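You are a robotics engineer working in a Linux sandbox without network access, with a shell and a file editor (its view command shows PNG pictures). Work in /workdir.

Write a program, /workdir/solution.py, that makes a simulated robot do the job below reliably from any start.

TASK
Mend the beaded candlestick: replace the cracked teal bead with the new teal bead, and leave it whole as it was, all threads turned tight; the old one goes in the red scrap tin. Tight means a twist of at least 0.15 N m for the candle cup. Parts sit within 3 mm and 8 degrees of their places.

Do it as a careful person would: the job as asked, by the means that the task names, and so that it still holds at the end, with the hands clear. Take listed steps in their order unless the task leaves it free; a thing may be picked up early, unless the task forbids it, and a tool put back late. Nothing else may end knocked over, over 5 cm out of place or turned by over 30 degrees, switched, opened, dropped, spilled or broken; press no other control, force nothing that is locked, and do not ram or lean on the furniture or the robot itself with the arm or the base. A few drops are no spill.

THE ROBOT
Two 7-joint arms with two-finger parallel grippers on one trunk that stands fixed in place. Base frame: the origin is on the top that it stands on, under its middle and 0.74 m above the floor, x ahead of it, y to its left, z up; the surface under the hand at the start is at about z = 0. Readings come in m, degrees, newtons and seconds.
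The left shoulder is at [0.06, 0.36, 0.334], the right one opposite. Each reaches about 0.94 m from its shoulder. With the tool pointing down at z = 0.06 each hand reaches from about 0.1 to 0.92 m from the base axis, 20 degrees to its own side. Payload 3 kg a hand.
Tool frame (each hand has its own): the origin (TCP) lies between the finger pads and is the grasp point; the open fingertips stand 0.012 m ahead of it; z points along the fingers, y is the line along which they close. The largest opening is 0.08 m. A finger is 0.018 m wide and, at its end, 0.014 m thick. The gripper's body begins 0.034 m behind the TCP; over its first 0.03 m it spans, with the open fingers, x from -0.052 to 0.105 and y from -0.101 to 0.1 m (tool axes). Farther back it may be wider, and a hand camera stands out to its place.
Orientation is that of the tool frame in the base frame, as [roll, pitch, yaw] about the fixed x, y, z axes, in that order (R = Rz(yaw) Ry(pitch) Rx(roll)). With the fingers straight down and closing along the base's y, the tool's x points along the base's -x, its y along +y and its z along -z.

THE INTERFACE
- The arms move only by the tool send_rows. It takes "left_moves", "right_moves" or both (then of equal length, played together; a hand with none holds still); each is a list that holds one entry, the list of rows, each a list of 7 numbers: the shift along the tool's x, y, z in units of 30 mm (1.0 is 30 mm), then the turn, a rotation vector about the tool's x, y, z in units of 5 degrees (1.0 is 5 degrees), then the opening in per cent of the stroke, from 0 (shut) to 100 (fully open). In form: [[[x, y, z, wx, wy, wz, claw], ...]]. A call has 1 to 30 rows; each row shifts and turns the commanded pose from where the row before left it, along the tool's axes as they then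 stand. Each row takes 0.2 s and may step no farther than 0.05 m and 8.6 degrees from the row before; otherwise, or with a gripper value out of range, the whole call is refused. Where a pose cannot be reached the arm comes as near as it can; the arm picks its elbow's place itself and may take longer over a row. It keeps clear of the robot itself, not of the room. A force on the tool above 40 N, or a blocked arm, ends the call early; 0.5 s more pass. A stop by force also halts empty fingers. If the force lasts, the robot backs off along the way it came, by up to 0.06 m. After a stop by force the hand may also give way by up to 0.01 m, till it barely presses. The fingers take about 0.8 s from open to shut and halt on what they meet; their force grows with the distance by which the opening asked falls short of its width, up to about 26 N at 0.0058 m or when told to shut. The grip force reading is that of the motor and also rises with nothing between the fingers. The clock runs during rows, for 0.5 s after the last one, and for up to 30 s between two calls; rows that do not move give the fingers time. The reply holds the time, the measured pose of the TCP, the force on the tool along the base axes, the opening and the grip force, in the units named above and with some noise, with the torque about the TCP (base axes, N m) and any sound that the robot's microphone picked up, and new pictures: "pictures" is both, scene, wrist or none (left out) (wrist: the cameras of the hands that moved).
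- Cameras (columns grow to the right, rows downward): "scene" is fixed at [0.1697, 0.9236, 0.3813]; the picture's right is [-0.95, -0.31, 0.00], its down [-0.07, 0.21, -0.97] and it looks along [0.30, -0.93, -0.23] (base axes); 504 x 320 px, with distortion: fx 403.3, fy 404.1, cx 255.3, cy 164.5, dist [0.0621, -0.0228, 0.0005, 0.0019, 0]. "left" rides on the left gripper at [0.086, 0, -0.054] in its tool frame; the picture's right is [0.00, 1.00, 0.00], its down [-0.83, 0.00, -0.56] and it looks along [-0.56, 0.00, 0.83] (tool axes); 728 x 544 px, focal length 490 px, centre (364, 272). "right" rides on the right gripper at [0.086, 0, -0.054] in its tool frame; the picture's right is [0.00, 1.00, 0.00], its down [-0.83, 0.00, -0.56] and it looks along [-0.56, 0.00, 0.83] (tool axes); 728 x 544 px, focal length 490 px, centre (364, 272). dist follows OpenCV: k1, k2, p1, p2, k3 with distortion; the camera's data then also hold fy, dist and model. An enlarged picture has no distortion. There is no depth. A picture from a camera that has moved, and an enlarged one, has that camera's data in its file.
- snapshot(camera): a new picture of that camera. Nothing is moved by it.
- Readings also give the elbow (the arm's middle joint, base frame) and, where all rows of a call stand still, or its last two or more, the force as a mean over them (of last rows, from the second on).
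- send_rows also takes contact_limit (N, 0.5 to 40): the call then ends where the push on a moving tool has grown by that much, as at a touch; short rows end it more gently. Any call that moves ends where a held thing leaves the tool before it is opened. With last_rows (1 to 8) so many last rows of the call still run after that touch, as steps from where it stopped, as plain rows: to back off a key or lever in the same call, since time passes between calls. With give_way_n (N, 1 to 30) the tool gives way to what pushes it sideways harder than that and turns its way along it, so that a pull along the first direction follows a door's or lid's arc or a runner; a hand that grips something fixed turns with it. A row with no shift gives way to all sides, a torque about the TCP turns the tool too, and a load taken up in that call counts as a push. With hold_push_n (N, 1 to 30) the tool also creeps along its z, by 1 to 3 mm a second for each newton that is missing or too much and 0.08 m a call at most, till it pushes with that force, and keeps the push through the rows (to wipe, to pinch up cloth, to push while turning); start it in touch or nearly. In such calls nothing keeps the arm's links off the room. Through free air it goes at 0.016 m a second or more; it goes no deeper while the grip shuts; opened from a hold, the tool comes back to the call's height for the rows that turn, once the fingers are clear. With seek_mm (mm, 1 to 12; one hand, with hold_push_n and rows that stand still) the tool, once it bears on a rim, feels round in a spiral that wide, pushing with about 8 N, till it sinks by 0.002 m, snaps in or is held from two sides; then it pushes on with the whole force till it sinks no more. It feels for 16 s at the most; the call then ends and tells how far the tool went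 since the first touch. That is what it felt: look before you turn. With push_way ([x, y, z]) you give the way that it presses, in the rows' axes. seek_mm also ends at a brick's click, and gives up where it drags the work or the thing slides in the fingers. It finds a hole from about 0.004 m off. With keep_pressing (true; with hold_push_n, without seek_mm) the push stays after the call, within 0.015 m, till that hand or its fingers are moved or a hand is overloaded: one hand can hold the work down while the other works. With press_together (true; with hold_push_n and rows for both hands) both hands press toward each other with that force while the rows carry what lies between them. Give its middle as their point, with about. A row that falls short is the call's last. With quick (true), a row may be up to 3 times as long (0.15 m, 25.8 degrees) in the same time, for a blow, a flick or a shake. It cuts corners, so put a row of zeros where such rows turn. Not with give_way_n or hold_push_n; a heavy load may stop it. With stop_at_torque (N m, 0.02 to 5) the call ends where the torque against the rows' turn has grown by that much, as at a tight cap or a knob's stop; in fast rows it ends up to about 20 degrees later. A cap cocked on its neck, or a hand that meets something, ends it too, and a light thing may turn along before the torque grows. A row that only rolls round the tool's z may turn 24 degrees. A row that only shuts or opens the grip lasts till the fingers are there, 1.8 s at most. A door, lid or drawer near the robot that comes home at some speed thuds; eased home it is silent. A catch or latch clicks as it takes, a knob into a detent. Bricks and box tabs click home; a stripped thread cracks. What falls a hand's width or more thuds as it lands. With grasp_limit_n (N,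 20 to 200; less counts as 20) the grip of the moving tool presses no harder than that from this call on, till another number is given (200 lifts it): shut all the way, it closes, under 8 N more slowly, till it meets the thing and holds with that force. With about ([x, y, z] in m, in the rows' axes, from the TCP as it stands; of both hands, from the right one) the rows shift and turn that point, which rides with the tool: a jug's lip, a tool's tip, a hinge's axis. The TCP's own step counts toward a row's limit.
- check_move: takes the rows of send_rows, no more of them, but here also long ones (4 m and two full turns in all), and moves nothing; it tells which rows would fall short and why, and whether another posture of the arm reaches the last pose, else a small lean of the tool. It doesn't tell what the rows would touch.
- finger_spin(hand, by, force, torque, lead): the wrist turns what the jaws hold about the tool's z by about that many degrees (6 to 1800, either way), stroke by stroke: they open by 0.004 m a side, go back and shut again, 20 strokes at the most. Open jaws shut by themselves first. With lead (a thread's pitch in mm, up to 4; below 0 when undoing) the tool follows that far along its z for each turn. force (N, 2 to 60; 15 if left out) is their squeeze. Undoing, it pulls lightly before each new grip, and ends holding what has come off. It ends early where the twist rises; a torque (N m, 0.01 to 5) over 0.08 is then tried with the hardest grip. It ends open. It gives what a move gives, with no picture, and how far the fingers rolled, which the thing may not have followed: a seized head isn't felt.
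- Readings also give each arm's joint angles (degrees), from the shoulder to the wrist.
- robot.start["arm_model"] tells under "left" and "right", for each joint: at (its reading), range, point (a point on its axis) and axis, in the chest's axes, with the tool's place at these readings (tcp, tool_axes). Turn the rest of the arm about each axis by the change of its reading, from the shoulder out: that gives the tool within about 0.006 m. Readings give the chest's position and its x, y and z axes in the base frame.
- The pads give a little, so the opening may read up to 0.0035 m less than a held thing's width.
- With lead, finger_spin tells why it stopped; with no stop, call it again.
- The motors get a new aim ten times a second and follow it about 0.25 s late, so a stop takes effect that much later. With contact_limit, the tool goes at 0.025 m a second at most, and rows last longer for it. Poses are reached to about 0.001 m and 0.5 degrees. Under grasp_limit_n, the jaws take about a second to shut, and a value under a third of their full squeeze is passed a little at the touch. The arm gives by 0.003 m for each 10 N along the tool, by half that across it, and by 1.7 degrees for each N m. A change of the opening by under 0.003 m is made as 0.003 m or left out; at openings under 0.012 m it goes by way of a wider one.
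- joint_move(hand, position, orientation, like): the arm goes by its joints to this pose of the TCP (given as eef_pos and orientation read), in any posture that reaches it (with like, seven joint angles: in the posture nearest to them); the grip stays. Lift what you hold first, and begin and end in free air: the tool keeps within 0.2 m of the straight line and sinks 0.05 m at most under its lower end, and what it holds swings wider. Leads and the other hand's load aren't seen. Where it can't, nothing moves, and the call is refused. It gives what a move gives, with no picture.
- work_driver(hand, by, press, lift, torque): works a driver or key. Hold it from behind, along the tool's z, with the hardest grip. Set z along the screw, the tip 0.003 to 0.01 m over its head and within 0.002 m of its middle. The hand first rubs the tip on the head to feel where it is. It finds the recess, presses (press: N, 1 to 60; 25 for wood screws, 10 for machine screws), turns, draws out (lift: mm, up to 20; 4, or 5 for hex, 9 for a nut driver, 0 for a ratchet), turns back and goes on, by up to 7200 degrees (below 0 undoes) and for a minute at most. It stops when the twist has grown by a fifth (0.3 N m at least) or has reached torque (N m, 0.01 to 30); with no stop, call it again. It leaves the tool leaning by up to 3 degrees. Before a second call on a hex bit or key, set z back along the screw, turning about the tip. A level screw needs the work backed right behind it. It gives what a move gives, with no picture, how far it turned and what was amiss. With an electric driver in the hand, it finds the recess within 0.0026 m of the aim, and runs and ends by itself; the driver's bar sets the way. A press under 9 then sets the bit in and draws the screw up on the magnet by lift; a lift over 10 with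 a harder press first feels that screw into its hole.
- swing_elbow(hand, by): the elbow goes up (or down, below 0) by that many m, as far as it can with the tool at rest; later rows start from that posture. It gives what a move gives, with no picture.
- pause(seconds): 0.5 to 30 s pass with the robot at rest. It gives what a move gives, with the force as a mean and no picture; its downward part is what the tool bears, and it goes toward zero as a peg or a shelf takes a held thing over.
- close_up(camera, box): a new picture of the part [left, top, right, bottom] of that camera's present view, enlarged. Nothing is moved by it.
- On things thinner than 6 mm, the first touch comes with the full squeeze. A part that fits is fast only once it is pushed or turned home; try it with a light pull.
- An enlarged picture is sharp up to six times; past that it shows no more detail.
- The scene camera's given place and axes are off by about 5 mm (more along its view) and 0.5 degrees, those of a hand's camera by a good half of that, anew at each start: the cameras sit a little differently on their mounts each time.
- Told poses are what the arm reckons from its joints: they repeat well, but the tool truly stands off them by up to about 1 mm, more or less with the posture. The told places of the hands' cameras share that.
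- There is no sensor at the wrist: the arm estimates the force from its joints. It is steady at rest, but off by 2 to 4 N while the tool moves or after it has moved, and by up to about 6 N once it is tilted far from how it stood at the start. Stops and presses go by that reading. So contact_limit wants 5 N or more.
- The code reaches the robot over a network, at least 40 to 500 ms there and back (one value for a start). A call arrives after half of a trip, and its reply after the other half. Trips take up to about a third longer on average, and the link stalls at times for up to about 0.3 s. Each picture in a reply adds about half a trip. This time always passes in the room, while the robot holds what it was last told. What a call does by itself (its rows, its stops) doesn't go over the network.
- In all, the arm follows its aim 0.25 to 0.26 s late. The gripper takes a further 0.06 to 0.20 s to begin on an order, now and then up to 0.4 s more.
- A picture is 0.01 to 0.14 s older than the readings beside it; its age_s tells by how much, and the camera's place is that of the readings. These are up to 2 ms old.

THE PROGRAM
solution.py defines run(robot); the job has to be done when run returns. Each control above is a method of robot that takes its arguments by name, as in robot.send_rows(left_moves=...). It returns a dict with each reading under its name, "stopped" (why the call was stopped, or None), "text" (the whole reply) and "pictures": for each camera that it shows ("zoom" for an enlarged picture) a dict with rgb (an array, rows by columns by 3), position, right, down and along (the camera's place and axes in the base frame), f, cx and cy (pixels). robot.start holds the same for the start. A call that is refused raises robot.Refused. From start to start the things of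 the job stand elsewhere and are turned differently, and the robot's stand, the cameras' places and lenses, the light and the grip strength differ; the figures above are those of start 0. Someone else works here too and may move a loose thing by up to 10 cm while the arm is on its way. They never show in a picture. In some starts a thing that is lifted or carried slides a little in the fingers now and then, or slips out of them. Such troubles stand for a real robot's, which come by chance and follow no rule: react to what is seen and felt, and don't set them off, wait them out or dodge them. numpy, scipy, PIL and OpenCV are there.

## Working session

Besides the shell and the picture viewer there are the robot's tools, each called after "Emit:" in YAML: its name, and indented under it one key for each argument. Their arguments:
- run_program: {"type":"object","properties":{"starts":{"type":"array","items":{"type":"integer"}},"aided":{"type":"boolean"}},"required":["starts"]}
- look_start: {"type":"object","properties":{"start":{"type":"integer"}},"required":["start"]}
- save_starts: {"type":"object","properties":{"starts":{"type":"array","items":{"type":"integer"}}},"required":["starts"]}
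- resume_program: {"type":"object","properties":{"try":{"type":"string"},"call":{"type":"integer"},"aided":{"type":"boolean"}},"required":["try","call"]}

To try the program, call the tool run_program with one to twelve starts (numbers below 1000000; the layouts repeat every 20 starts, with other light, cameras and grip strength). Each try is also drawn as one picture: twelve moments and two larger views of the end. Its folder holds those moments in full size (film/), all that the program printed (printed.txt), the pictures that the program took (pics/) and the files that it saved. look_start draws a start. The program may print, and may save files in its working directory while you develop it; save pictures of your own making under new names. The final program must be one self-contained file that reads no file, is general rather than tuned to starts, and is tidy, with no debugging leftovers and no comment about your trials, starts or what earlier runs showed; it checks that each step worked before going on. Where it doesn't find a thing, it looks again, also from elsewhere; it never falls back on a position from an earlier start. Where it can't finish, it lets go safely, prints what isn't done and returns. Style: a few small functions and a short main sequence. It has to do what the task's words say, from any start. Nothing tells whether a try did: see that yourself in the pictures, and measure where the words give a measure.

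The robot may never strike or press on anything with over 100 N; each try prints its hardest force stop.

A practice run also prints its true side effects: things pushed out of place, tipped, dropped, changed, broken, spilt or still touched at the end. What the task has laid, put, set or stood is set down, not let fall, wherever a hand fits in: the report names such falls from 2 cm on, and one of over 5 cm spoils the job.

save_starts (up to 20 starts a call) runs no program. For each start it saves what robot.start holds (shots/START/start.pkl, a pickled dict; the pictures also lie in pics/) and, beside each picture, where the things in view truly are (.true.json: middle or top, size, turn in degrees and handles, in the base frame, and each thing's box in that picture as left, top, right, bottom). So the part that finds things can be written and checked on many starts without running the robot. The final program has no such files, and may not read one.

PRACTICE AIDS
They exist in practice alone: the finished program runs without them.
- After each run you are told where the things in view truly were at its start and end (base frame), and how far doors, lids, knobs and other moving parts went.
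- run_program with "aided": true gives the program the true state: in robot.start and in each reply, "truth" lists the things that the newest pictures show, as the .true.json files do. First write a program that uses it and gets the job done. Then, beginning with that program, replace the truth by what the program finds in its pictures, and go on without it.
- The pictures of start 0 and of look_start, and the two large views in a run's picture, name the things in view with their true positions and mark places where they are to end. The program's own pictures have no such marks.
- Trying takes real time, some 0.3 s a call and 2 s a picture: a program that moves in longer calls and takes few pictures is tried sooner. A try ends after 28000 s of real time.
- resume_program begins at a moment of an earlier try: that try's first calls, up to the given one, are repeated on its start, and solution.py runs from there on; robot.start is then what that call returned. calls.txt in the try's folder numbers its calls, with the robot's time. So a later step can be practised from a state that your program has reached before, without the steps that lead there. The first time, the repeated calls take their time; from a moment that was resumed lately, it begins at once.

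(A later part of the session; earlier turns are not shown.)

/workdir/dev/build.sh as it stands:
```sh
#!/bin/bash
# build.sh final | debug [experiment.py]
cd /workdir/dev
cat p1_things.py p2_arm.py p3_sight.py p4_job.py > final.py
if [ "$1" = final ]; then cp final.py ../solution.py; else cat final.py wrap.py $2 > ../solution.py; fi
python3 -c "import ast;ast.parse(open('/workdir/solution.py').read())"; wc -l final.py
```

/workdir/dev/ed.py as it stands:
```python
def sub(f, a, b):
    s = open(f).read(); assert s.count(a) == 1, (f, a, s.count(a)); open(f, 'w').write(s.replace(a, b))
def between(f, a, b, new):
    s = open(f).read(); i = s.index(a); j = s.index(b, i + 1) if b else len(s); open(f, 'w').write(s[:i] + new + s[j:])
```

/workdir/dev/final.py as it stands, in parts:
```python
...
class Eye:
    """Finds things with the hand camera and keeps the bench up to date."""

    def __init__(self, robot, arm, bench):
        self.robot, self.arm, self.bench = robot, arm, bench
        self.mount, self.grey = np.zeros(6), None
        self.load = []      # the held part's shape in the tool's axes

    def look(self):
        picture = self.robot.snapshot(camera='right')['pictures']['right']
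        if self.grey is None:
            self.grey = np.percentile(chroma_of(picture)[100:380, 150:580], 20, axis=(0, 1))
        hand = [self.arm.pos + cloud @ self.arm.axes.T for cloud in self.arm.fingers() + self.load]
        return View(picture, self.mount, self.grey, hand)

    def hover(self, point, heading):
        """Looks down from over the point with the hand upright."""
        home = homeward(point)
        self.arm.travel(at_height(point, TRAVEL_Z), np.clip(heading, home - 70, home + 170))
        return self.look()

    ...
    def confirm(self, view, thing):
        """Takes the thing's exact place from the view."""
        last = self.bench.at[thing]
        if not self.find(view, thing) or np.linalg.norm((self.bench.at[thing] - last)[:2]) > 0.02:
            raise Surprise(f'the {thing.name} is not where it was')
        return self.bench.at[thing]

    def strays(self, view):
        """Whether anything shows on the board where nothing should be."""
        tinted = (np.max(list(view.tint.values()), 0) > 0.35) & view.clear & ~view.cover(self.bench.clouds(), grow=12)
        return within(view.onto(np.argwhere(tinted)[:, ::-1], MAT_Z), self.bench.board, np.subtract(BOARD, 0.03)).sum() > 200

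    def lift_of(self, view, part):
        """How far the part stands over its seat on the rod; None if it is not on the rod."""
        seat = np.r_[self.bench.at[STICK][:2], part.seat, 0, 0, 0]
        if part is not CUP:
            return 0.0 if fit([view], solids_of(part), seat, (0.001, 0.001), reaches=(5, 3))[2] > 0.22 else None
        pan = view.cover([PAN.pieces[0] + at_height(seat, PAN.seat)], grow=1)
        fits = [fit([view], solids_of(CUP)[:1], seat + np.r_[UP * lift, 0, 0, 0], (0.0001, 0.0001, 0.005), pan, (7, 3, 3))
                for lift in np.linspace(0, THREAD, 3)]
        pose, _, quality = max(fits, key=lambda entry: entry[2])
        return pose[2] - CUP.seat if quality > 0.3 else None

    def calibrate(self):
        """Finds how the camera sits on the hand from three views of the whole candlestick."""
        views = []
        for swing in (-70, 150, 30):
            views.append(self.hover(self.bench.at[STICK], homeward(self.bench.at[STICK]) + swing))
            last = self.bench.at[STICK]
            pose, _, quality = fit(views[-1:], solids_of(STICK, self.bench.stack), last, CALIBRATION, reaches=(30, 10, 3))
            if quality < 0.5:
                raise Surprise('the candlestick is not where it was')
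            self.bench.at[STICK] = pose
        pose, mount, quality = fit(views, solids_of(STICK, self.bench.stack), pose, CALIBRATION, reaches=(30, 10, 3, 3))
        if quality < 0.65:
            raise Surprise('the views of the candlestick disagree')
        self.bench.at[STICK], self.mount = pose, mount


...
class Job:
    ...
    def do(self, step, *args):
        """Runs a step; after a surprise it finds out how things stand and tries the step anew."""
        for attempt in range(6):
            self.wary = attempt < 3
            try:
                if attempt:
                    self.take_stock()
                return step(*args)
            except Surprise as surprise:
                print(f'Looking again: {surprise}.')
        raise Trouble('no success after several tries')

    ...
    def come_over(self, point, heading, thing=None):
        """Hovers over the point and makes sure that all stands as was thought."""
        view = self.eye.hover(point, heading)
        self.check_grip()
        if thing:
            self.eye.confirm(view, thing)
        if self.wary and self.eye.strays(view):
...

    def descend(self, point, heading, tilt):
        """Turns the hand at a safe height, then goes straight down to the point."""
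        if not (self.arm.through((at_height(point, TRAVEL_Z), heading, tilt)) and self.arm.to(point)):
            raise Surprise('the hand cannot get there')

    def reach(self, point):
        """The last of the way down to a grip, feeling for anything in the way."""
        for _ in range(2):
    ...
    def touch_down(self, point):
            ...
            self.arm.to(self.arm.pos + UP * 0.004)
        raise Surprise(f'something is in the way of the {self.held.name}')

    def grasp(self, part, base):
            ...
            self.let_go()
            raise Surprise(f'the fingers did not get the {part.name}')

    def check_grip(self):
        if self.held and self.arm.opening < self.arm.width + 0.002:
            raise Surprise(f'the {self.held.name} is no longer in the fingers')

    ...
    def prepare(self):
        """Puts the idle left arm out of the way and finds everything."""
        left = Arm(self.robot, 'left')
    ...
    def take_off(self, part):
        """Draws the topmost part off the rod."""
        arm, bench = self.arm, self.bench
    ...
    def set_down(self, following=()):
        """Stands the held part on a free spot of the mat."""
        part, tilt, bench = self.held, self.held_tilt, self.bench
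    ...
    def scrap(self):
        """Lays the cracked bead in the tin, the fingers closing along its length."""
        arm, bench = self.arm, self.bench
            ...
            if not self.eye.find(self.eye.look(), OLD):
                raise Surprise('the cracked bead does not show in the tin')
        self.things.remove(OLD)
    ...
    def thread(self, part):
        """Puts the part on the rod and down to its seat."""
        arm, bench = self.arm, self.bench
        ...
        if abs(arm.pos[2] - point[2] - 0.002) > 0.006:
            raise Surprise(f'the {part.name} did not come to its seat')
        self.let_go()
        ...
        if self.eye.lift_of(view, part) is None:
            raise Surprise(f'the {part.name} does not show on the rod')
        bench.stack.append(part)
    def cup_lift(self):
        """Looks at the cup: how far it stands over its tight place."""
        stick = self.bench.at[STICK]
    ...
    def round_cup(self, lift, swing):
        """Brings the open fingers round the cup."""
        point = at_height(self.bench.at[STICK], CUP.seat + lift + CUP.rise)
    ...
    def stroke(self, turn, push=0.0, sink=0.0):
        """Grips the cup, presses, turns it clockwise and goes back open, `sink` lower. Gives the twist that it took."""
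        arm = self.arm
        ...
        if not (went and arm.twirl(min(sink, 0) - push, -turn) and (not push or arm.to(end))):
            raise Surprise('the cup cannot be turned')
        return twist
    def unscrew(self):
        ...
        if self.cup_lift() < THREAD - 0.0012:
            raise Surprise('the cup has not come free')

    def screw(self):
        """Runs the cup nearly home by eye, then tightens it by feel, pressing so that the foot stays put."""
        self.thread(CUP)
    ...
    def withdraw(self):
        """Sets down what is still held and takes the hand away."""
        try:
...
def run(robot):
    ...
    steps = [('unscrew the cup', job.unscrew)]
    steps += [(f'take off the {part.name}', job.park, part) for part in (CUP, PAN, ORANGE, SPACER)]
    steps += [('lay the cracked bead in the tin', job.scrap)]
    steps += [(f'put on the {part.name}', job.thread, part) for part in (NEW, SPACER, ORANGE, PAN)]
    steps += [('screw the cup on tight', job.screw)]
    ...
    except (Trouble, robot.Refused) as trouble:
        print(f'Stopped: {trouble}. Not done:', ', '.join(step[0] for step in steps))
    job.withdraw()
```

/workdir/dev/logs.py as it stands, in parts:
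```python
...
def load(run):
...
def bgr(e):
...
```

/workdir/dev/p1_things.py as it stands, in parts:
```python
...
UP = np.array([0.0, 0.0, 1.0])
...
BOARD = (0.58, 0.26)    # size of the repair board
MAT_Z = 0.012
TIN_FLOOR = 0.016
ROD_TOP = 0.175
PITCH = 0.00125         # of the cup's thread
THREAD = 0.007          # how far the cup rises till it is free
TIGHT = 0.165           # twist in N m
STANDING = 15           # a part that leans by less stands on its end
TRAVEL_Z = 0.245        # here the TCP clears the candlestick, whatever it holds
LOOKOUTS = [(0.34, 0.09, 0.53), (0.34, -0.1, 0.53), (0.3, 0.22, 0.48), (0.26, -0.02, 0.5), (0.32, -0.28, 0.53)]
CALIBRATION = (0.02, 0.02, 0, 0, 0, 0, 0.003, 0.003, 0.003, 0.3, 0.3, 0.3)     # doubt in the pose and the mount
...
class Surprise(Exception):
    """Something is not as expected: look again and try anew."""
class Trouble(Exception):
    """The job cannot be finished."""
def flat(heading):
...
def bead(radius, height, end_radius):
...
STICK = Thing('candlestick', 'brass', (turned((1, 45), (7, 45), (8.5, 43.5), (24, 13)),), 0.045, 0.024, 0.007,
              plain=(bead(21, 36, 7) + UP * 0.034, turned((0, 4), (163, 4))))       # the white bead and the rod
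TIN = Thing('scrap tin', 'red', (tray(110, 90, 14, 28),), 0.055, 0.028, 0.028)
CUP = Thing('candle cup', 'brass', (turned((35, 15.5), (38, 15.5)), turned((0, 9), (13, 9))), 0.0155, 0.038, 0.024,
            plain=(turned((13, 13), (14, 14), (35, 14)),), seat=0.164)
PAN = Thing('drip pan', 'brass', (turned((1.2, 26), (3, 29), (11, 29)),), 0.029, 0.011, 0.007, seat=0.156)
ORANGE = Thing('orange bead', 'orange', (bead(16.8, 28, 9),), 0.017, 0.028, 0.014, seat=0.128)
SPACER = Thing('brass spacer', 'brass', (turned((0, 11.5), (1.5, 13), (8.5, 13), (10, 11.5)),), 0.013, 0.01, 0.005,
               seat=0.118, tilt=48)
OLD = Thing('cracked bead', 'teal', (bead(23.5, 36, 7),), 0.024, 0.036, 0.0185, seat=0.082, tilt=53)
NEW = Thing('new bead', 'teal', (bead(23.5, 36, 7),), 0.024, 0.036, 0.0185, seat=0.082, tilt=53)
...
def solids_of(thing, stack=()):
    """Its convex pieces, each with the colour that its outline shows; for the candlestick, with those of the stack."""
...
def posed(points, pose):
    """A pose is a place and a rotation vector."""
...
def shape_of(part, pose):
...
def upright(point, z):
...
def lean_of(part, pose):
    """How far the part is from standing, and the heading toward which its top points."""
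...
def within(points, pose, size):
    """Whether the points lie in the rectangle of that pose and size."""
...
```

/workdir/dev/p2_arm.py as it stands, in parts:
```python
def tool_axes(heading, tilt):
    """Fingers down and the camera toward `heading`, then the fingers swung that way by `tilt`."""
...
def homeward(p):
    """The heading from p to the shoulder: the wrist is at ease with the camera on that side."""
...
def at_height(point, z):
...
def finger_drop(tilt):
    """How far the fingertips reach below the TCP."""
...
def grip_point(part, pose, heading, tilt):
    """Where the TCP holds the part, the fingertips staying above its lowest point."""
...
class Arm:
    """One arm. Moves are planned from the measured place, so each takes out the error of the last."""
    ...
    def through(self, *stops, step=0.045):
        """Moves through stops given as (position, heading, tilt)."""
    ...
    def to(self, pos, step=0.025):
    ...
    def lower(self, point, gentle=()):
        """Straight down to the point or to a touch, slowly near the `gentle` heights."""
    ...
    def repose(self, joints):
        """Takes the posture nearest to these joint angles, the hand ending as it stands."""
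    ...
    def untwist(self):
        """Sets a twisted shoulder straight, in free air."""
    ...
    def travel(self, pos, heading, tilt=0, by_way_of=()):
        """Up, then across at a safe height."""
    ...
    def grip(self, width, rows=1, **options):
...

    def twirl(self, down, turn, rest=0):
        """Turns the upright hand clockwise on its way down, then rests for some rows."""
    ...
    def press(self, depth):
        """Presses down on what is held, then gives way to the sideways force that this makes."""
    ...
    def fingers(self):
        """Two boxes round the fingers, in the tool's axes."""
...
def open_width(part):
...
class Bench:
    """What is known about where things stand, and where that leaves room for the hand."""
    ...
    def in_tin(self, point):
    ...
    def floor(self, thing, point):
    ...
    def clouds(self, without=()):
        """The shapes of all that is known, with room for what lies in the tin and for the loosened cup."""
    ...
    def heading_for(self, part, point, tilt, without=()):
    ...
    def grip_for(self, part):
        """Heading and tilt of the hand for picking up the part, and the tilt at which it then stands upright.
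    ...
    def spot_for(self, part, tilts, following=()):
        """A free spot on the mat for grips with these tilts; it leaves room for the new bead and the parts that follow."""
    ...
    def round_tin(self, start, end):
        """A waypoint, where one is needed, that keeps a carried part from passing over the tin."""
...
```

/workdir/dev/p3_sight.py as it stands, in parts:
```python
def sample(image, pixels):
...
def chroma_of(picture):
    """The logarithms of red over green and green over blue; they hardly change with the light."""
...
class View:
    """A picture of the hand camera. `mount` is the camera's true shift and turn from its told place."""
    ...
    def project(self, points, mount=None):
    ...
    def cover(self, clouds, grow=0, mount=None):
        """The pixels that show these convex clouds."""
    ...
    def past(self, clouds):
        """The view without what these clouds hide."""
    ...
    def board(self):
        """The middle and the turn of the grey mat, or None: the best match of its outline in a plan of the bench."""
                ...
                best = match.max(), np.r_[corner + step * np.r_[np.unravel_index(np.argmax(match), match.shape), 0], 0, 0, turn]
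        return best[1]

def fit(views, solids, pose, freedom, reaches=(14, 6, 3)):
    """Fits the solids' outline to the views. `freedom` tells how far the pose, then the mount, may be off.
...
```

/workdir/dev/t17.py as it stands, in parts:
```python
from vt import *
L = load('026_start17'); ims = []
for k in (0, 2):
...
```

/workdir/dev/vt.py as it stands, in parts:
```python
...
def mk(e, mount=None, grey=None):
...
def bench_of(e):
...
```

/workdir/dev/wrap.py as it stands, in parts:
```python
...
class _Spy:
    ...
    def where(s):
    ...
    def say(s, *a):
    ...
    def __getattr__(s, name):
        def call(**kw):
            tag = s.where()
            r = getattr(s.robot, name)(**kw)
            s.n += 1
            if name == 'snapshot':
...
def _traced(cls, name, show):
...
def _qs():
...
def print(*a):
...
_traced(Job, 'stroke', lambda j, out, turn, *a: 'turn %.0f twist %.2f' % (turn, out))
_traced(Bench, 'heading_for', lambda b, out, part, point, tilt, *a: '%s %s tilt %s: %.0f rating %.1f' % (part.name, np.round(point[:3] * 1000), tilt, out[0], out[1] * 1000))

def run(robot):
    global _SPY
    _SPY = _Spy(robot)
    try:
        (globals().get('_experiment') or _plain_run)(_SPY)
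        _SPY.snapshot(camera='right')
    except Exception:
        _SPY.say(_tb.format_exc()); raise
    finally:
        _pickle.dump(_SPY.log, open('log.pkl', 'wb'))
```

```bash
cd /workdir/dev; cat > t21.py <<'EOF'
from vt import *
run='026_start17'; L = load(run); e = L[0]; v = mk(e)
step, corner = 0.004, np.array([-0.1, -0.7, MAT_Z])
plan = v.project(corner + step * np.stack([*np.mgrid[:220, :380], np.zeros((220, 380))], -1))
grey = sample(np.float32(np.where(np.linalg.norm(v.chroma, axis=2) < 0.13, 1, -1) * v.clear), plan)
around = step * np.stack([*np.mgrid[-85:86, -85:86], np.zeros((171, 171))], -1)
res=[]
for turn in np.arange(-120, -60, 1.0):
    outer, edge, inner = (within(around, np.r_[np.zeros(5), turn], np.add(BOARD, more)) for more in (0.02, 0, -0.02))
    outline = np.float32(2 * edge - outer - 1.0 * inner)
    match = cv2.filter2D(grey, -1, outline / np.abs(outline).sum(), borderType=cv2.BORDER_CONSTANT)
    res.append((match.max(), turn, corner[:2]+step*np.array(np.unravel_index(np.argmax(match), match.shape))))
print(max(res, key=lambda r:r[0]))
col = cv2.remap(bgr(e), np.float32(plan[...,0]), np.float32(plan[...,1]), cv2.INTER_LINEAR)
g = np.uint8((grey+1)*127)[...,None].repeat(3,2)
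im = np.concatenate([col,g],0)
cv2.imwrite('/tmp/a.png', cv2.resize(im,None,fx=2,fy=2))
print([t for t in e['truth'] if 'board' in t['name']])
EOF
python3 t21.py
```

```text
(np.float32(0.44746092), np.float64(-88.0), array([0.264, 0.044]))
[]
```

View /tmp/a.png

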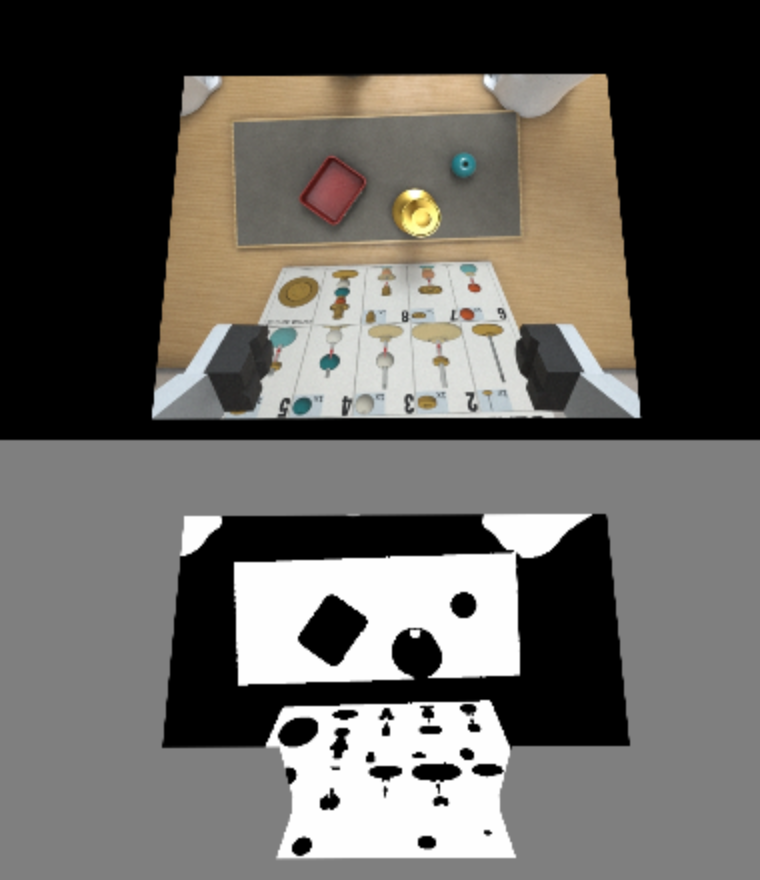

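```bash
cd /workdir/dev; python3 - <<'EOF'
from ed import *
sub('p3_sight.py', "np.add(BOARD, more)) for more in (0.02, 0, -0.02))", "np.subtract(BOARD, less)) for less in (-0.018, 0.012, 0.042))")
EOF
cat > t20.py <<'EOF'
from vt import *
for run in sorted(glob.glob('/workdir/runs/02[356]_start*')):
    run = run.split('/')[-1]; L = load(run); e = L[0]; v = mk(e)
    t = [t for e2 in L for t in e2['truth'] or [] if 'board' in t['name']]
    t0 = time.time(); b = v.board()
    print(run, None if b is None else np.r_[b[:2] * 1000, b[5]].round(0), t and (t[0]['centre'][:2], t[0]['yaw']), round(time.time() - t0, 2))
EOF
sed -i 's/^        return best\[1\]$/        return best[1]/' p3_sight.py; python3 t20.py
```

```text
023_start0 [328. 156. -97.] ([0.321, 0.16], -97.0) 0.64
023_start3 [356.  56. -87.] ([0.35, 0.057], -87.0) 0.68
025_start1 [332.  16. -92.] ([0.331, 0.011], -92.0) 0.95
025_start2 [328.  80. -96.] ([0.329, 0.078], -97.0) 0.67
025_start4 [344. 168. -95.] ([0.339, 0.164], -94.0) 0.63
025_start5 [300.  88. -91.] ([0.301, 0.095], -91.0) 0.64
025_start6 [300. 176. -94.] ([0.298, 0.181], -94.0) 0.64
025_start7 [352. 124. -91.] ([0.348, 0.126], -91.0) 0.78
026_start10 [300. 120. -88.] ([0.299, 0.123], -88.0) 0.65
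026_start11 [340. 100. -89.] ([0.341, 0.098], -89.0) 0.72
026_start12 [252.  84. -91.] ([0.254, 0.086], -91.0) 1.05
026_start13 [336.  48. -91.] ([0.333, 0.05], -91.0) 0.69
026_start14 [204.   4. -90.] ([0.206, 0.004], -91.0) 0.81
026_start15 [332.  92. -92.] ([0.334, 0.091], -92.0) 0.85
026_start16 [324.  92. -98.] ([0.325, 0.091], -98.0) 0.81
026_start17 [256.  52. -88.] ([0.258, 0.052], -88.0) 0.71
026_start18 [292. 148. -95.] ([0.29, 0.148], -95.0) 0.65
026_start5 [300.  88. -91.] ([0.301, 0.095], -91.0) 0.63
026_start8 [360. 108. -89.] ([0.361, 0.108], -89.0) 0.64
026_start9 [352. 100. -87.] ([0.349, 0.099], -87.0) 0.62
```

```bash
cd /workdir/runs; ls 026_start10; for r in 026_start9 026_start11 026_start12 026_start13 026_start16 026_start18 025_start1 025_start2; do grep -E "take_off.* candle cup" $r/debug.txt | grep -v SHOT | tail -4 | grep -o "F\[[^]]*\]" | tr '\n' ' '; echo; done; grep -l "slipped\|no longer" 02[356]*/debug.txt; grep -h '!!' 02[356]*/debug.txt | sort | uniq -c
```

```text
calls.txt
debug.txt
film
film.png
log.pkl
pics
printed.txt
solution.py
F[-1 0 -1] F[0 -1 -1] F[-3 -0 -1] F[0 1 -4] 
F[1 0 0] F[1 0 -0] F[1 0 -0] F[1 2 -2] 
F[-1 -1 1] F[-2 -1 2] F[-2 -2 2] F[-1 -1 -1] 
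F[0 -0 -0] F[0 -0 0] F[0 -0 1] F[-1 -1 -2] 
F[-0 -0 0] F[-0 -0 0] F[-0 -0 0] F[0 -0 -1] 
F[-0 1 1] F[-1 1 1] F[-1 0 -0] F[-1 -0 -1] 
F[-1 1 0] F[-1 1 0] F[-1 1 0] F[-1 2 -3] 
F[-1 -2 1] F[-1 -2 1] F[-1 -2 1] F[-0 -1 -2] 
025_start1/debug.txt
026_start10/debug.txt
026_start14/debug.txt
026_start15/debug.txt
026_start8/debug.txt
026_start9/debug.txt
     12     !! Looking again: something has been moved.
      4     !! Looking again: something is in the way of the fingers.
     18     !! Looking again: the candle cup is not where it was.
      1     !! Looking again: the cup does not show on the rod.
      1     !! Looking again: the cup is not tight.
      2     !! Looking again: the drip pan is not where it was.
      7     !! Looking again: the part slipped from the fingers.
      1     !! Stopped: cannot find the brass spacer. Not done: put on the brass spacer, put on the orange bead, put on the drip pan, screw the cup on tight
      1     !! Stopped: cannot find the drip pan. Not done: take off the drip pan, take off the orange bead, take off the brass spacer, lay the cracked bead in the tin, put on the new bead, put on the brass spacer, put on the orange bead, put on the drip pan, screw the cup on tight
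      3     !! Stopped: no success after several tries. Not done: screw the cup on tight
     14     !! The candlestick is mended.
      2     !! The right arm keeps its posture.
```

```bash
cd /workdir/dev; cat > p4_job.py <<'EOF'


def resting_poses(part, spot):
    """Ways in which a fallen part may lie at the spot."""
    leans = {CUP: (50, 90, 130), PAN: (25, 70)}.get(part, (45, 90))
    for lean, toward in [(0, 0), *[(180, 0)] * (part is CUP), *product(leans, range(0, 360, 45))]:
        pose = np.r_[0, 0, 0, flat(toward + 90) * lean]
        shape = shape_of(part, pose)
        pose[:3] = spot - at_height((shape.min(0) + shape.max(0)) / 2, shape[:, 2].min())
        yield pose


class Eye:
    """Finds things with the hand camera and keeps the bench up to date."""

    def __init__(self, robot, arm, bench):
        self.robot, self.arm, self.bench = robot, arm, bench
        self.mount, self.grey = np.zeros(6), None
        self.load = []      # the held part's shape in the tool's axes

    def look(self):
        picture = self.robot.snapshot(camera='right')['pictures']['right']
        if self.grey is None:
            self.grey = np.percentile(chroma_of(picture)[100:380, 150:580], 20, axis=(0, 1))
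        hand = [self.arm.pos + cloud @ self.arm.axes.T for cloud in self.arm.fingers() + self.load]
        return View(picture, self.mount, self.grey, hand)

    def hover(self, point, heading):
        """Looks down from over the point with the hand upright."""
        point = np.array([np.clip(point[0], 0.15, self.bench.board[0] + 0.12), point[1], TRAVEL_Z])
        detour = self.bench.round_tin(self.arm.pos, point) if self.load else []
        self.arm.travel(point, np.clip(heading, homeward(point) - 70, homeward(point) + 170), by_way_of=detour)
        return self.look()

    def circle(self, point):
        """Three views of the point from different sides."""
        return [self.hover(point, homeward(point) + swing) for swing in (-70, 150, 30)]

    def lookouts(self):
        """Views of the bench from one high place after another."""
        for lookout in LOOKOUTS:
            self.arm.untwist()
            self.arm.travel(np.array(lookout), 180, 27)
            view = self.look()
            self.bench.board = view.board() if self.bench.board is None else self.bench.board
            if self.bench.board is not None:
                yield view

    def onto(self, view, thing):
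        """The view without the other things; the tin hides only what could be taken for the new bead."""
        return view.past(self.bench.clouds([thing] if thing in (NEW, STICK) else [thing, TIN]))

    def spots(self, view, thing):
        for spot in islice(filter(self.bench.in_front, view.guesses(thing)), 4):
            yield at_height(spot, self.bench.floor(thing, spot))

    def find(self, view, thing):
        """Seeks the thing as it was last seen, then standing anywhere in the picture."""
        bench, view = self.bench, self.onto(view, thing)
        solids = solids_of(thing, [part for part in bench.stack if part is not CUP])
        turns = (0, 45, 90, 135) if thing is TIN else (0,)
        guesses = (np.r_[spot, 0, 0, turn] for spot in self.spots(view, thing) for turn in turns)
        best = 0.45, None
        for guess in chain([bench.at[thing]] if thing in bench.at else [], guesses):
            pose, _, quality = fit([view], solids, guess, (0.02, 0.02, 0, 0, 0, 30 * (thing is TIN)))
            if quality > best[0]:
                best = quality, pose
            if best[0] > 0.7:
                break
        if best[1] is not None:
            bench.at[thing] = best[1]
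        return best[1] is not None

    def inspect(self, part, spot):
        """Finds out from three sides whether and how the part lies at the spot."""
        self.bench.at.pop(part, None)
        views = [self.onto(view, part) for view in self.circle(spot)]
        near = [guess for view in views for guess in self.spots(view, part) if np.linalg.norm(guess - spot) < 0.04]
        if not near:
            return False
        middle = UP * part.height / 2
        solids = [(part.colour, piece - middle) for piece in part.pieces + part.plain]
        fits = [fit(views, solids, np.r_[posed(middle, pose), pose[3:]], (0.02, 0.02, 0.004, 25, 25, 25))
                for pose in resting_poses(part, np.median(near, 0))]
        pose, _, quality = max(fits, key=lambda entry: entry[2])
        pose[:3] = posed(-middle, pose)
        if quality > 0.5:
            self.bench.at[part] = pose
        return quality > 0.5

    def seek(self, part):
        """Looks all over the bench for a part that may lie any way."""
        self.bench.at.pop(part, None)
        tried = []
        for view in self.lookouts():
            for spot in list(self.spots(self.onto(view, part), part)):
                if len(tried) < 8 and all(np.linalg.norm(spot - other) > 0.03 for other in tried):
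                    tried.append(spot)
                    if self.inspect(part, spot):
                        return
        raise Trouble(f'cannot find the {part.name}')

    def survey(self, things):
        """Looks down on the board till the things are found."""
        for view in self.lookouts():
            things = [thing for thing in things if not self.find(view, thing)]
            if not things:
                return
        for thing in things:
            if thing in (STICK, TIN):
                raise Trouble(f'cannot find the {thing.name}')
            self.seek(thing)

    def confirm(self, view, thing):
        """Takes the thing's exact place from the view."""
        last = self.bench.at[thing]
        if not self.find(view, thing) or np.linalg.norm((self.bench.at[thing] - last)[:2]) > 0.02:
            raise Surprise(f'the {thing.name} is not where it was')
        return self.bench.at[thing]

    def strays(self, view):
        """Whether anything shows on the board where nothing should be."""
        tinted = (np.max(list(view.tint.values()), 0) > 0.35) & view.clear & ~view.cover(self.bench.clouds(), grow=12)
        return within(view.onto(np.argwhere(tinted)[:, ::-1], MAT_Z), self.bench.board, np.subtract(BOARD, 0.03)).sum() > 200

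    def lift_of(self, view, part):
        """How far the part stands over its seat on the rod; None if it is not on the rod."""
        stick = self.bench.at[STICK]
        if part is not CUP:
            return 0.0 if fit([view], solids_of(part), upright(stick, part.seat), (0.001, 0.001), (5, 3))[2] > 0.22 else None
        view = view.past([shape_of(PAN, upright(stick, PAN.seat))])
        fits = [fit([view], solids_of(CUP)[:1], upright(stick, CUP.seat + lift), (0.0001, 0.0001, 0.005), (7, 3, 3))
                for lift in np.linspace(0, THREAD, 3)]
        pose, _, quality = max(fits, key=lambda entry: entry[2])
        return pose[2] - CUP.seat if quality > 0.3 else None

    def on_rod(self, part, heading):
        """Looks whether the part sits on the rod, and notes it if so."""
        view = self.hover(self.bench.at[STICK], heading)
        self.confirm(view, STICK)
        if self.lift_of(view, part) is not None:
            self.bench.stack.append(part)
        return part in self.bench.stack

    def calibrate(self):
        """Finds how the camera sits on the hand from three views of the whole candlestick."""
        views, solids = self.circle(self.bench.at[STICK]), solids_of(STICK, self.bench.stack)
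        pose = fit(views[-1:], solids, self.bench.at[STICK], CALIBRATION, (30, 10, 3))[0]
        pose, mount, quality = fit(views, solids, pose, CALIBRATION, (30, 10, 3, 3))
        if quality < 0.65:
            raise Surprise('the views of the candlestick disagree')
        self.bench.at[STICK], self.mount = pose, mount


class Job:
    """The steps of the job. Each goes on from whatever has been reached, so it can be run again."""

    def __init__(self, robot):
        self.robot, self.arm, self.bench = robot, Arm(robot, 'right'), Bench()
        self.eye = Eye(robot, self.arm, self.bench)
        self.things = [STICK, TIN, NEW, PAN, OLD, ORANGE, CUP, SPACER]
        self.held, self.held_tilt = None, 0     # at this tilt of the hand the held part is upright
        self.doubtful = False                   # whether it may sit otherwise in the fingers than the rod asks for
        self.wary, self.tight_lift = True, 0.0

    def do(self, step, *args):
        """Runs a step; after a surprise it finds out how things stand and tries the step anew."""
        self.bench.shunned = []
        for attempt in range(8):
            self.wary = attempt < 3
            try:
                if attempt:
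                    self.take_stock()
                return step(*args)
            except Surprise as surprise:
                print(f'Looking again: {surprise}.')
                self.bench.shunned.append(self.arm.heading)
        raise Trouble('no success after several tries')

    def take_stock(self):
        bench, self.doubtful = self.bench, True
        if self.held and not self.arm.gripping():
            self.let_go()
        self.eye.survey([thing for thing in self.things if thing in bench.at])
        for part in self.things:
            if part not in (*bench.at, *bench.stack, self.held) and not self.eye.on_rod(part, homeward(bench.at[STICK])):
                self.eye.seek(part)

    def come_over(self, point, heading, thing=None):
        """Hovers over the point and makes sure that all stands as was thought."""
        view = self.eye.hover(point, heading)
        self.check_grip()
        if thing:
            self.eye.confirm(view, thing)
        if self.wary and self.eye.strays(view):
            raise Surprise('something has been moved')
        return view

    def descend(self, point, heading, tilt):
        """Turns the hand at a safe height, then goes straight down to the point."""
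        if not (self.arm.through((at_height(point, TRAVEL_Z), heading, tilt)) and self.arm.to(point)):
            raise Surprise('the hand cannot get there')

    def reach(self, point):
        """The last of the way down to a grip, feeling for anything in the way."""
        for _ in range(2):
            if self.arm.lower(point) or self.arm.pos[2] < point[2] + 0.003:
                self.arm.to(point)
                return
            self.arm.to(self.arm.pos + UP * 0.004)
        raise Surprise('something is in the way of the fingers')

    def lay(self, spot, heading, tilt, clear):
        """Lowers the held part over the spot till it bears, gently from `clear` above it, and lets go."""
        shape = np.concatenate(self.eye.load) @ tool_axes(heading, tilt).T
        point = spot - at_height((shape.min(0) + shape.max(0)) / 2, min(shape[:, 2].min(), -finger_drop(tilt)))
        self.descend(point + UP * clear, heading, tilt)
        for _ in range(2):
            self.arm.lower(point - UP * 0.005, gentle=[point[2]])
            self.check_grip()
            if self.arm.pos[2] < point[2] + 0.01:
                self.let_go()
                self.arm.to(point + UP * (0.03 + clear))
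                return
            self.arm.to(self.arm.pos + UP * 0.004)
        raise Surprise(f'something is in the way of the {self.held.name}')

    def grasp(self, part, pose, standing):
        arm, bench = self.arm, self.bench
        width = np.ptp(shape_of(part, pose) @ arm.axes[:, 1])
        arm.grip(width - 0.011, grasp_limit_n=24)
        bench.at.pop(part, None)
        bench.stack = [other for other in bench.stack if other is not part]
        self.held, self.held_tilt = part, standing
        self.eye.load = [(posed(piece, pose) - arm.pos) @ arm.axes for _, piece in solids_of(part)]
        if not width - 0.008 < arm.opening < 2 * part.radius + 0.002:
            self.let_go()
            raise Surprise(f'the fingers did not get the {part.name}')

    def check_grip(self):
        if self.held and not self.arm.gripping():
            raise Surprise(f'the {self.held.name} is no longer in the fingers')

    def let_go(self):
        part, self.held, self.eye.load = self.held, None, []
        self.arm.grip(2 * part.radius + 0.012)

    def prepare(self):
        """Puts the idle left arm out of the way and finds everything."""
        left = Arm(self.robot, 'left')
        left.to(np.array([0.30, 0.66, 0.52]), step=0.04)
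        left.repose([20, -30, -70, 120, -30, 85, -40])
        self.eye.survey([STICK, TIN, NEW])
        self.bench.peg = self.bench.at[NEW]     # the new bead stands on a peg
        self.do(self.eye.calibrate)
        self.eye.survey([STICK, TIN, NEW])
        self.tight_lift = self.do(self.cup_lift)

    def at_rod(self, part):
        """Hovers over the candlestick. Gives the part's pose on the rod, and the hand's place and heading there."""
        seat = part.seat + THREAD * (part is CUP)
        heading = self.bench.heading_for(part, at_height(self.bench.at[STICK], seat), part.tilt, [STICK])
        self.come_over(self.bench.at[STICK], heading, STICK)
        pose = upright(self.bench.at[STICK], seat)
        return pose, grip_point(part, pose, heading, part.tilt), heading

    def take_off(self, part):
        """Draws the topmost part off the rod."""
        arm = self.arm
        if part is CUP:
            self.unscrew()
        pose, point, heading = self.at_rod(part)
        arm.width = open_width(part)
        self.descend(at_height(point, max(point[2] + 0.03, 0.2)), heading, part.tilt)
        self.reach(point - UP * 0.0025 * (part is SPACER))
        unloaded, self.doubtful = arm.force[2], False
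        self.grasp(part, pose, part.tilt)
        arm.to(point + UP * (ROD_TOP + 0.012 - pose[2]), step=0.008)
        self.check_grip()
        if arm.force[2] < unloaded - 8:
            arm.lower(point)
            self.let_go()
            raise Surprise(f'the candlestick came along with the {part.name}')

    def pick(self, part):
        """Picks a part up from the bench, however it lies."""
        arm, bench = self.arm, self.bench
        heading, tilt, standing = bench.grip_for(part)
        arm.width = open_width(part)
        self.come_over(bench.at[part], heading, part)
        self.descend(grip_point(part, bench.at[part], heading, tilt) + UP * 0.06, heading, tilt)
        pose = self.eye.confirm(self.eye.look(), part)
        point = grip_point(part, pose, heading, tilt)
        arm.to(at_height(point, shape_of(part, pose)[:, 2].max() + finger_drop(tilt) + 0.004))
        self.reach(point)
        self.doubtful = tilt != part.tilt or lean_of(part, pose)[0] > STANDING
        self.grasp(part, pose, standing)
        arm.to(point + UP * 0.045, step=0.012)
        self.check_grip()

    def take(self, part):
        if part in self.bench.stack:
            self.take_off(part)
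        elif part is not self.held:
            self.pick(part)

    def set_down(self):
        """Stands the held part on a free spot of the mat."""
        part, tilt, bench = self.held, self.held_tilt, self.bench
        following = [other for other in bench.stack if other.tilt > part.tilt and OLD in bench.stack[:bench.stack.index(other)]]
        spot = bench.spot_for(part, {tilt, part.tilt}, following)
        heading = bench.heading_for(part, spot, tilt)
        self.come_over(spot, heading)
        self.lay(spot, heading, tilt, 0.03)
        bench.at[part] = upright(spot, spot[2])
        if not self.doubtful:
            self.eye.confirm(self.eye.look(), part)
        elif not self.eye.inspect(part, spot):
            raise Surprise(f'the {part.name} did not stay where it was put')

    def park(self, part):
        """Stands the part upright on the mat; one that has fallen over may take several grips."""
        for _ in range(4):
            self.take(part)
            self.set_down()
            if lean_of(part, self.bench.at[part])[0] < STANDING:
                return
        raise Surprise(f'the {part.name} does not stand')

    def scrap(self):
        """Lays the cracked bead in the tin, the fingers closing along its length."""
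        bench = self.bench
        while OLD not in bench.at or not bench.in_tin(bench.at[OLD]):
            self.take(OLD)
            lowest = homeward(bench.at[TIN]) - 60
            heading = lowest + (bench.at[TIN][5] + 90 - lowest) % 180
            self.come_over(bench.at[TIN], heading, TIN)
            self.lay(at_height(bench.at[TIN], TIN_FLOOR), heading, 20, 0.05)
            if not self.eye.find(self.eye.look(), OLD):
                raise Surprise('the cracked bead does not show in the tin')
        self.things.remove(OLD)
        del bench.at[OLD]

    def thread(self, part):
        """Puts the part on the rod and down to its seat."""
        arm = self.arm
        if part in self.bench.stack:
            return
        self.take(part)
        if self.doubtful:
            self.park(part)
            self.pick(part)
        if self.doubtful:
            raise Surprise(f'there is no good grip on the {part.name}')
        pose, point, heading = self.at_rod(part)
        tip = point[2] + ROD_TOP - pose[2]
        self.descend(at_height(point, tip + 0.015), heading, part.tilt)
        arm.lower(point - UP * 0.005, gentle=[tip, point[2]])
        if arm.pos[2] > point[2] + 0.002:
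            arm.grip(arm.width, rows=2, hold_push_n=5, seek_mm=5, push_way=(arm.aim_axes.T @ -UP).tolist())
        if arm.pos[2] > point[2] + 0.004:
            arm.lower(at_height(arm.pos, point[2] - 0.005), gentle=[point[2]])
        self.check_grip()
        if abs(arm.pos[2] - point[2] - 0.002) > 0.006:
            raise Surprise(f'the {part.name} did not come to its seat')
        self.let_go()
        if not self.eye.on_rod(part, heading):
            raise Surprise(f'the {part.name} does not show on the rod')

    def cup_lift(self):
        """Looks at the cup: how far it stands over its tight place."""
        stick = self.bench.at[STICK]
        for swing in (30, -50, 130):
            lift = self.eye.lift_of(self.come_over(stick, homeward(stick) + swing, STICK), CUP)
            if lift is not None:
                return lift - self.tight_lift
        self.bench.stack = [part for part in self.bench.stack if part is not CUP]
        raise Surprise('the cup does not show on the rod')

    def round_cup(self, lift, swing):
        """Brings the open fingers round the cup."""
        point = at_height(self.bench.at[STICK], CUP.seat + lift + CUP.waist + 0.004)
        self.arm.width = 0.042
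        self.descend(point + UP * 0.028, homeward(point) + swing, 0)
        self.reach(point)

    def stroke(self, turn, push=0.0, sink=0.0):
        """Grips the cup, presses, turns it clockwise and goes back open, `sink` lower. Gives the twist that it took."""
        arm = self.arm
        arm.grip(0, grasp_limit_n=200)
        end = arm.pos - UP * sink
        went = abs(arm.opening - 2 * CUP.radius + 0.002) < 0.004 and (not push or arm.press(push))
        went = went and arm.twirl(max(sink, 0), turn, rest=2)
        loaded = arm.twist
        arm.grip(0.042, rows=3)
        twist = loaded - arm.twist
        if not (went and arm.twirl(min(sink, 0) - push, -turn) and (not push or arm.to(end))):
            raise Surprise('the cup cannot be turned')
        return twist

    def unscrew(self):
        lift = self.cup_lift()
        self.round_cup(lift, -70)
        if lift < PITCH:
            self.stroke(-75, push=0.0055)
        for _ in range(int((THREAD - lift + PITCH) / PITCH * 1.5 + 1)):
            self.stroke(-240, sink=-0.0007)
        if self.cup_lift() < THREAD - 0.0012:
            raise Surprise('the cup has not come free')

    def screw(self):
        """Runs the cup nearly home by eye, then tightens it by feel, pressing so that the foot stays put."""
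        self.thread(CUP)
        for _ in range(5):
            lift = self.cup_lift()
            if lift < 0.0006:
                break
            turn = (0.85 * lift - 0.0002) / PITCH * 360
            count = int(turn / 240) + 1
            self.round_cup(lift, 170)
            for _ in range(count):
                self.stroke(turn / count, 0.0015, turn / count / 360 * PITCH)
        self.round_cup(lift, 40)
        twists = [0, 0, 0]
        while len(twists) < 24 and np.mean(twists[-3:]) < TIGHT:
            twists.append(self.stroke(25, push=0.006))
        if np.mean(twists[-3:]) < TIGHT or self.cup_lift() > 0.001:
            raise Surprise('the cup is not tight')

    def withdraw(self):
        """Sets down what is still held and takes the hand away."""
        self.wary = False
        try:
            if self.held and self.arm.gripping():
                self.set_down()
        except Surprise as surprise:
            print(f'While letting go: {surprise}.')
        self.arm.travel(np.array(LOOKOUTS[0]), 180, 27)


def run(robot):
    job = Job(robot)
    steps = [(f'take off the {part.name}', job.park, part) for part in (CUP, PAN, ORANGE, SPACER)]
    steps += [('lay the cracked bead in the tin', job.scrap)]
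    steps += [(f'put on the {part.name}', job.thread, part) for part in (NEW, SPACER, ORANGE, PAN)]
    steps += [('screw the cup on tight', job.screw)]
    try:
        job.prepare()
        while steps:
            job.do(*steps[0][1:])
            steps.pop(0)
        print('The candlestick is mended.')
    except (Trouble, robot.Refused) as trouble:
        print(f'Stopped: {trouble}. Not done:', ', '.join(step[0] for step in steps))
    job.withdraw()
EOF
python3 - <<'EOF'
from ed import *
sub('p2_arm.py', '''    def twirl(self, down''', '''    def gripping(self):
        return self.opening > self.width + 0.002

    def twirl(self, down''')
EOF
grep -n "rise" old/p1_things.py; sed -n '/^STICK/,/^NEW/p' old/p1_things.py
```

```text
22:THREAD = 0.007          # how far the cup rises till it is free
31:class Surprise(Exception):
73:    rise: float = 0     # the TCP over its underside, when it is held
80:            plain=(turned((13, 13), (14, 14), (35, 14)),), seat=0.164, rise=0.028)
81:PAN = Thing('drip pan', 'brass', (turned((1.2, 26), (3, 29), (11, 29)),), 0.029, 0.011, 0.011, seat=0.156, rise=0.0135)
82:ORANGE = Thing('orange bead', 'orange', (bead(16.8, 28, 9),), 0.017, 0.028, 0.014, seat=0.128, rise=0.0175)
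84:               0.013, 0.010, 0.005, seat=0.118, tilt=48, rise=0.0157)
85:OLD = Thing('cracked bead', 'teal', (bead(23.5, 36, 7),), 0.024, 0.036, 0.018, seat=0.082, tilt=53, rise=0.0213)
86:NEW = Thing('new bead', 'teal', (bead(23.5, 36, 7),), 0.024, 0.036, 0.018, seat=0.082, tilt=53, rise=0.0213)
STICK = Thing('candlestick', 'brass', (turned((1, 45), (7, 45), (8.5, 43.5), (24, 13)),), 0.045, 0.024, 0.007,
              plain=(bead(21, 36, 7) + UP * 0.034, turned((0, 4), (163, 4))))       # the white bead and the rod
TIN = Thing('scrap tin', 'red', (tray(110, 90, 14, 28),), 0.055, 0.028, 0.028)
CUP = Thing('candle cup', 'brass', (turned((35, 15.5), (38, 15.5)), turned((0, 9), (13, 9))), 0.0155, 0.038, 0.038,
            plain=(turned((13, 13), (14, 14), (35, 14)),), seat=0.164, rise=0.028)
PAN = Thing('drip pan', 'brass', (turned((1.2, 26), (3, 29), (11, 29)),), 0.029, 0.011, 0.011, seat=0.156, rise=0.0135)
ORANGE = Thing('orange bead', 'orange', (bead(16.8, 28, 9),), 0.017, 0.028, 0.014, seat=0.128, rise=0.0175)
SPACER = Thing('brass spacer', 'brass', (turned((0, 11.5), (1.5, 13), (8.5, 13), (10, 11.5)),),
               0.013, 0.010, 0.005, seat=0.118, tilt=48, rise=0.0157)
OLD = Thing('cracked bead', 'teal', (bead(23.5, 36, 7),), 0.024, 0.036, 0.018, seat=0.082, tilt=53, rise=0.0213)
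NEW = Thing('new bead', 'teal', (bead(23.5, 36, 7),), 0.024, 0.036, 0.018, seat=0.082, tilt=53, rise=0.0213)
```

```bash
cd /workdir/dev; python3 - <<'EOF'
from ed import *
f='p4_job.py'
between(f, '    def onto(self, view, thing):', '    def spots(', '''    def only(self, view, thing):
        """The view without the other things, though with the tin if the thing may be in it."""
        outside = thing is NEW or thing in self.bench.at and not self.bench.in_tin(self.bench.at[thing])
        return view.past(self.bench.clouds([thing] if outside else [thing, TIN]))

''')
s=open(f).read().replace('self.onto(view,','self.only(view,'); open(f,'w').write(s)
sub(f, '''        following = [other for other in bench.stack if other.tilt > part.tilt and OLD in bench.stack[:bench.stack.index(other)]]
''', '''        following = [SPACER] if bench.stack[:2] == [OLD, SPACER] else []      # it needs more room than the others
''')
f='wrap.py'
between(f, "_traced(Bench, 'heading_for'", "\n\n\ndef run", '''_traced(Bench, 'grip_for', lambda b, out, part: '%s lean %s: %s' % (part.name, np.round(lean_of(part, b.at[part])), np.round(out)))
_traced(Eye, 'inspect', lambda e, out, part, spot: '%s %s %s q%s' % (part.name, out, (np.round(posed(UP * part.height / 2, e.bench.at[part]) * 1000, 1), np.round(lean_of(part, e.bench.at[part]))) if out else np.round(spot * 1000), _qs()))
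_DROPS = []


def _inject(s, tag, kw):
    """Opens the fingers in the middle of a carry."""
    j = s.job
    if not (j and j.held and 'hover' in tag and 'right_moves' in kw and len(kw['right_moves'][0]) > 7 and j.arm.pos[2] > 0.2):
        return None
    key = (j.held.name, 'on' if tag.startswith(('thread', 'screw')) else 'off')
    if key not in _DROPS:
        return None
    _DROPS.remove(key)
    rows = kw['right_moves'][0]
    k = _RNG.integers(1, len(rows) - 3)
    rows = [r[:6] + [r[6] if i < k else min(100, r[6] + 30)] for i, r in enumerate(rows[:k + 3])]
    s.robot.send_rows(right_moves=[rows]); s.n += 1
    s.say('    !! INJECTED drop', key, 'row', k)
    r = s.robot.send_rows(right_moves=[[[0] * 6 + [kw['right_moves'][0][0][6]]] * 3])
    r = dict(r); r['text'] += '\\nleft the tool'; r['stopped'] = 'injected'
    return r''')
sub(f, "            r = getattr(s.robot, name)(**kw)\n", "            r = _inject(s, tag, kw) or getattr(s.robot, name)(**kw)\n")
sub(f, "    _SPY = _Spy(robot)\n", '''    _SPY = _Spy(robot)
    global _RNG
    _RNG = np.random.default_rng(int(robot.start['pictures']['right']['rgb'].sum()))
    if globals().get('_PLAN'):
        _DROPS.extend(_PLAN(_RNG))
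    import os; _SPY.say('   # cwd', os.getcwd(), 'drops', _DROPS)
''')
EOF
cat > x7.py <<'EOF'


def _PLAN(rng):
    keys = [(p.name, way) for p in (CUP, PAN, ORANGE, SPACER) for way in ('off', 'on')] + [(OLD.name, 'off'), (NEW.name, 'on')]
    return [keys[i] for i in rng.choice(len(keys), 3, replace=False)]
EOF
./build.sh debug x7.py; python3 -m pyflakes final.py 2>&1 | head; cat > t22.py <<'EOF'
from vt import *
import traceback
# dry run of the planning parts on a logged state
L = load('026_start9')
for e in L:
    if e['held']: continue
    b = bench_of(e)
    for p in list(b.at):
        if p in (STICK, TIN): continue
        t0=time.time(); g = b.grip_for(p); print(e['tag'], p.name, np.round(g), round(time.time()-t0,2))
    if len(b.at) >= 7: break
t0=time.time(); print(b.spot_for(CUP, {0, 50}), time.time()-t0)
EOF
python3 t22.py | tail -12
```

```text
1035 final.py
python3.13: No module named pyflakes
park.set_down orange bead drip pan [255.   0.   0.] 0.09
park.set_down orange bead orange bead [160.   0.   0.] 0.13
park.take.take_off.come_over.hover brass spacer new bead [407. -15. -15.] 0.11
park.take.take_off.come_over.hover brass spacer candle cup [181.   0.   0.] 0.11
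park.take.take_off.come_over.hover brass spacer drip pan [255.   0.   0.] 0.1
park.take.take_off.come_over.hover brass spacer orange bead [160.   0.   0.] 0.14
park.set_down brass spacer new bead [407. -15. -15.] 0.28
park.set_down brass spacer candle cup [181.   0.   0.] 0.1
park.set_down brass spacer drip pan [255.   0.   0.] 0.11
park.set_down brass spacer orange bead [160.   0.   0.] 0.1
park.set_down brass spacer brass spacer [315.  48.  48.] 0.1
[ 0.36457438 -0.14207756  0.012     ] 0.26267242431640625
```

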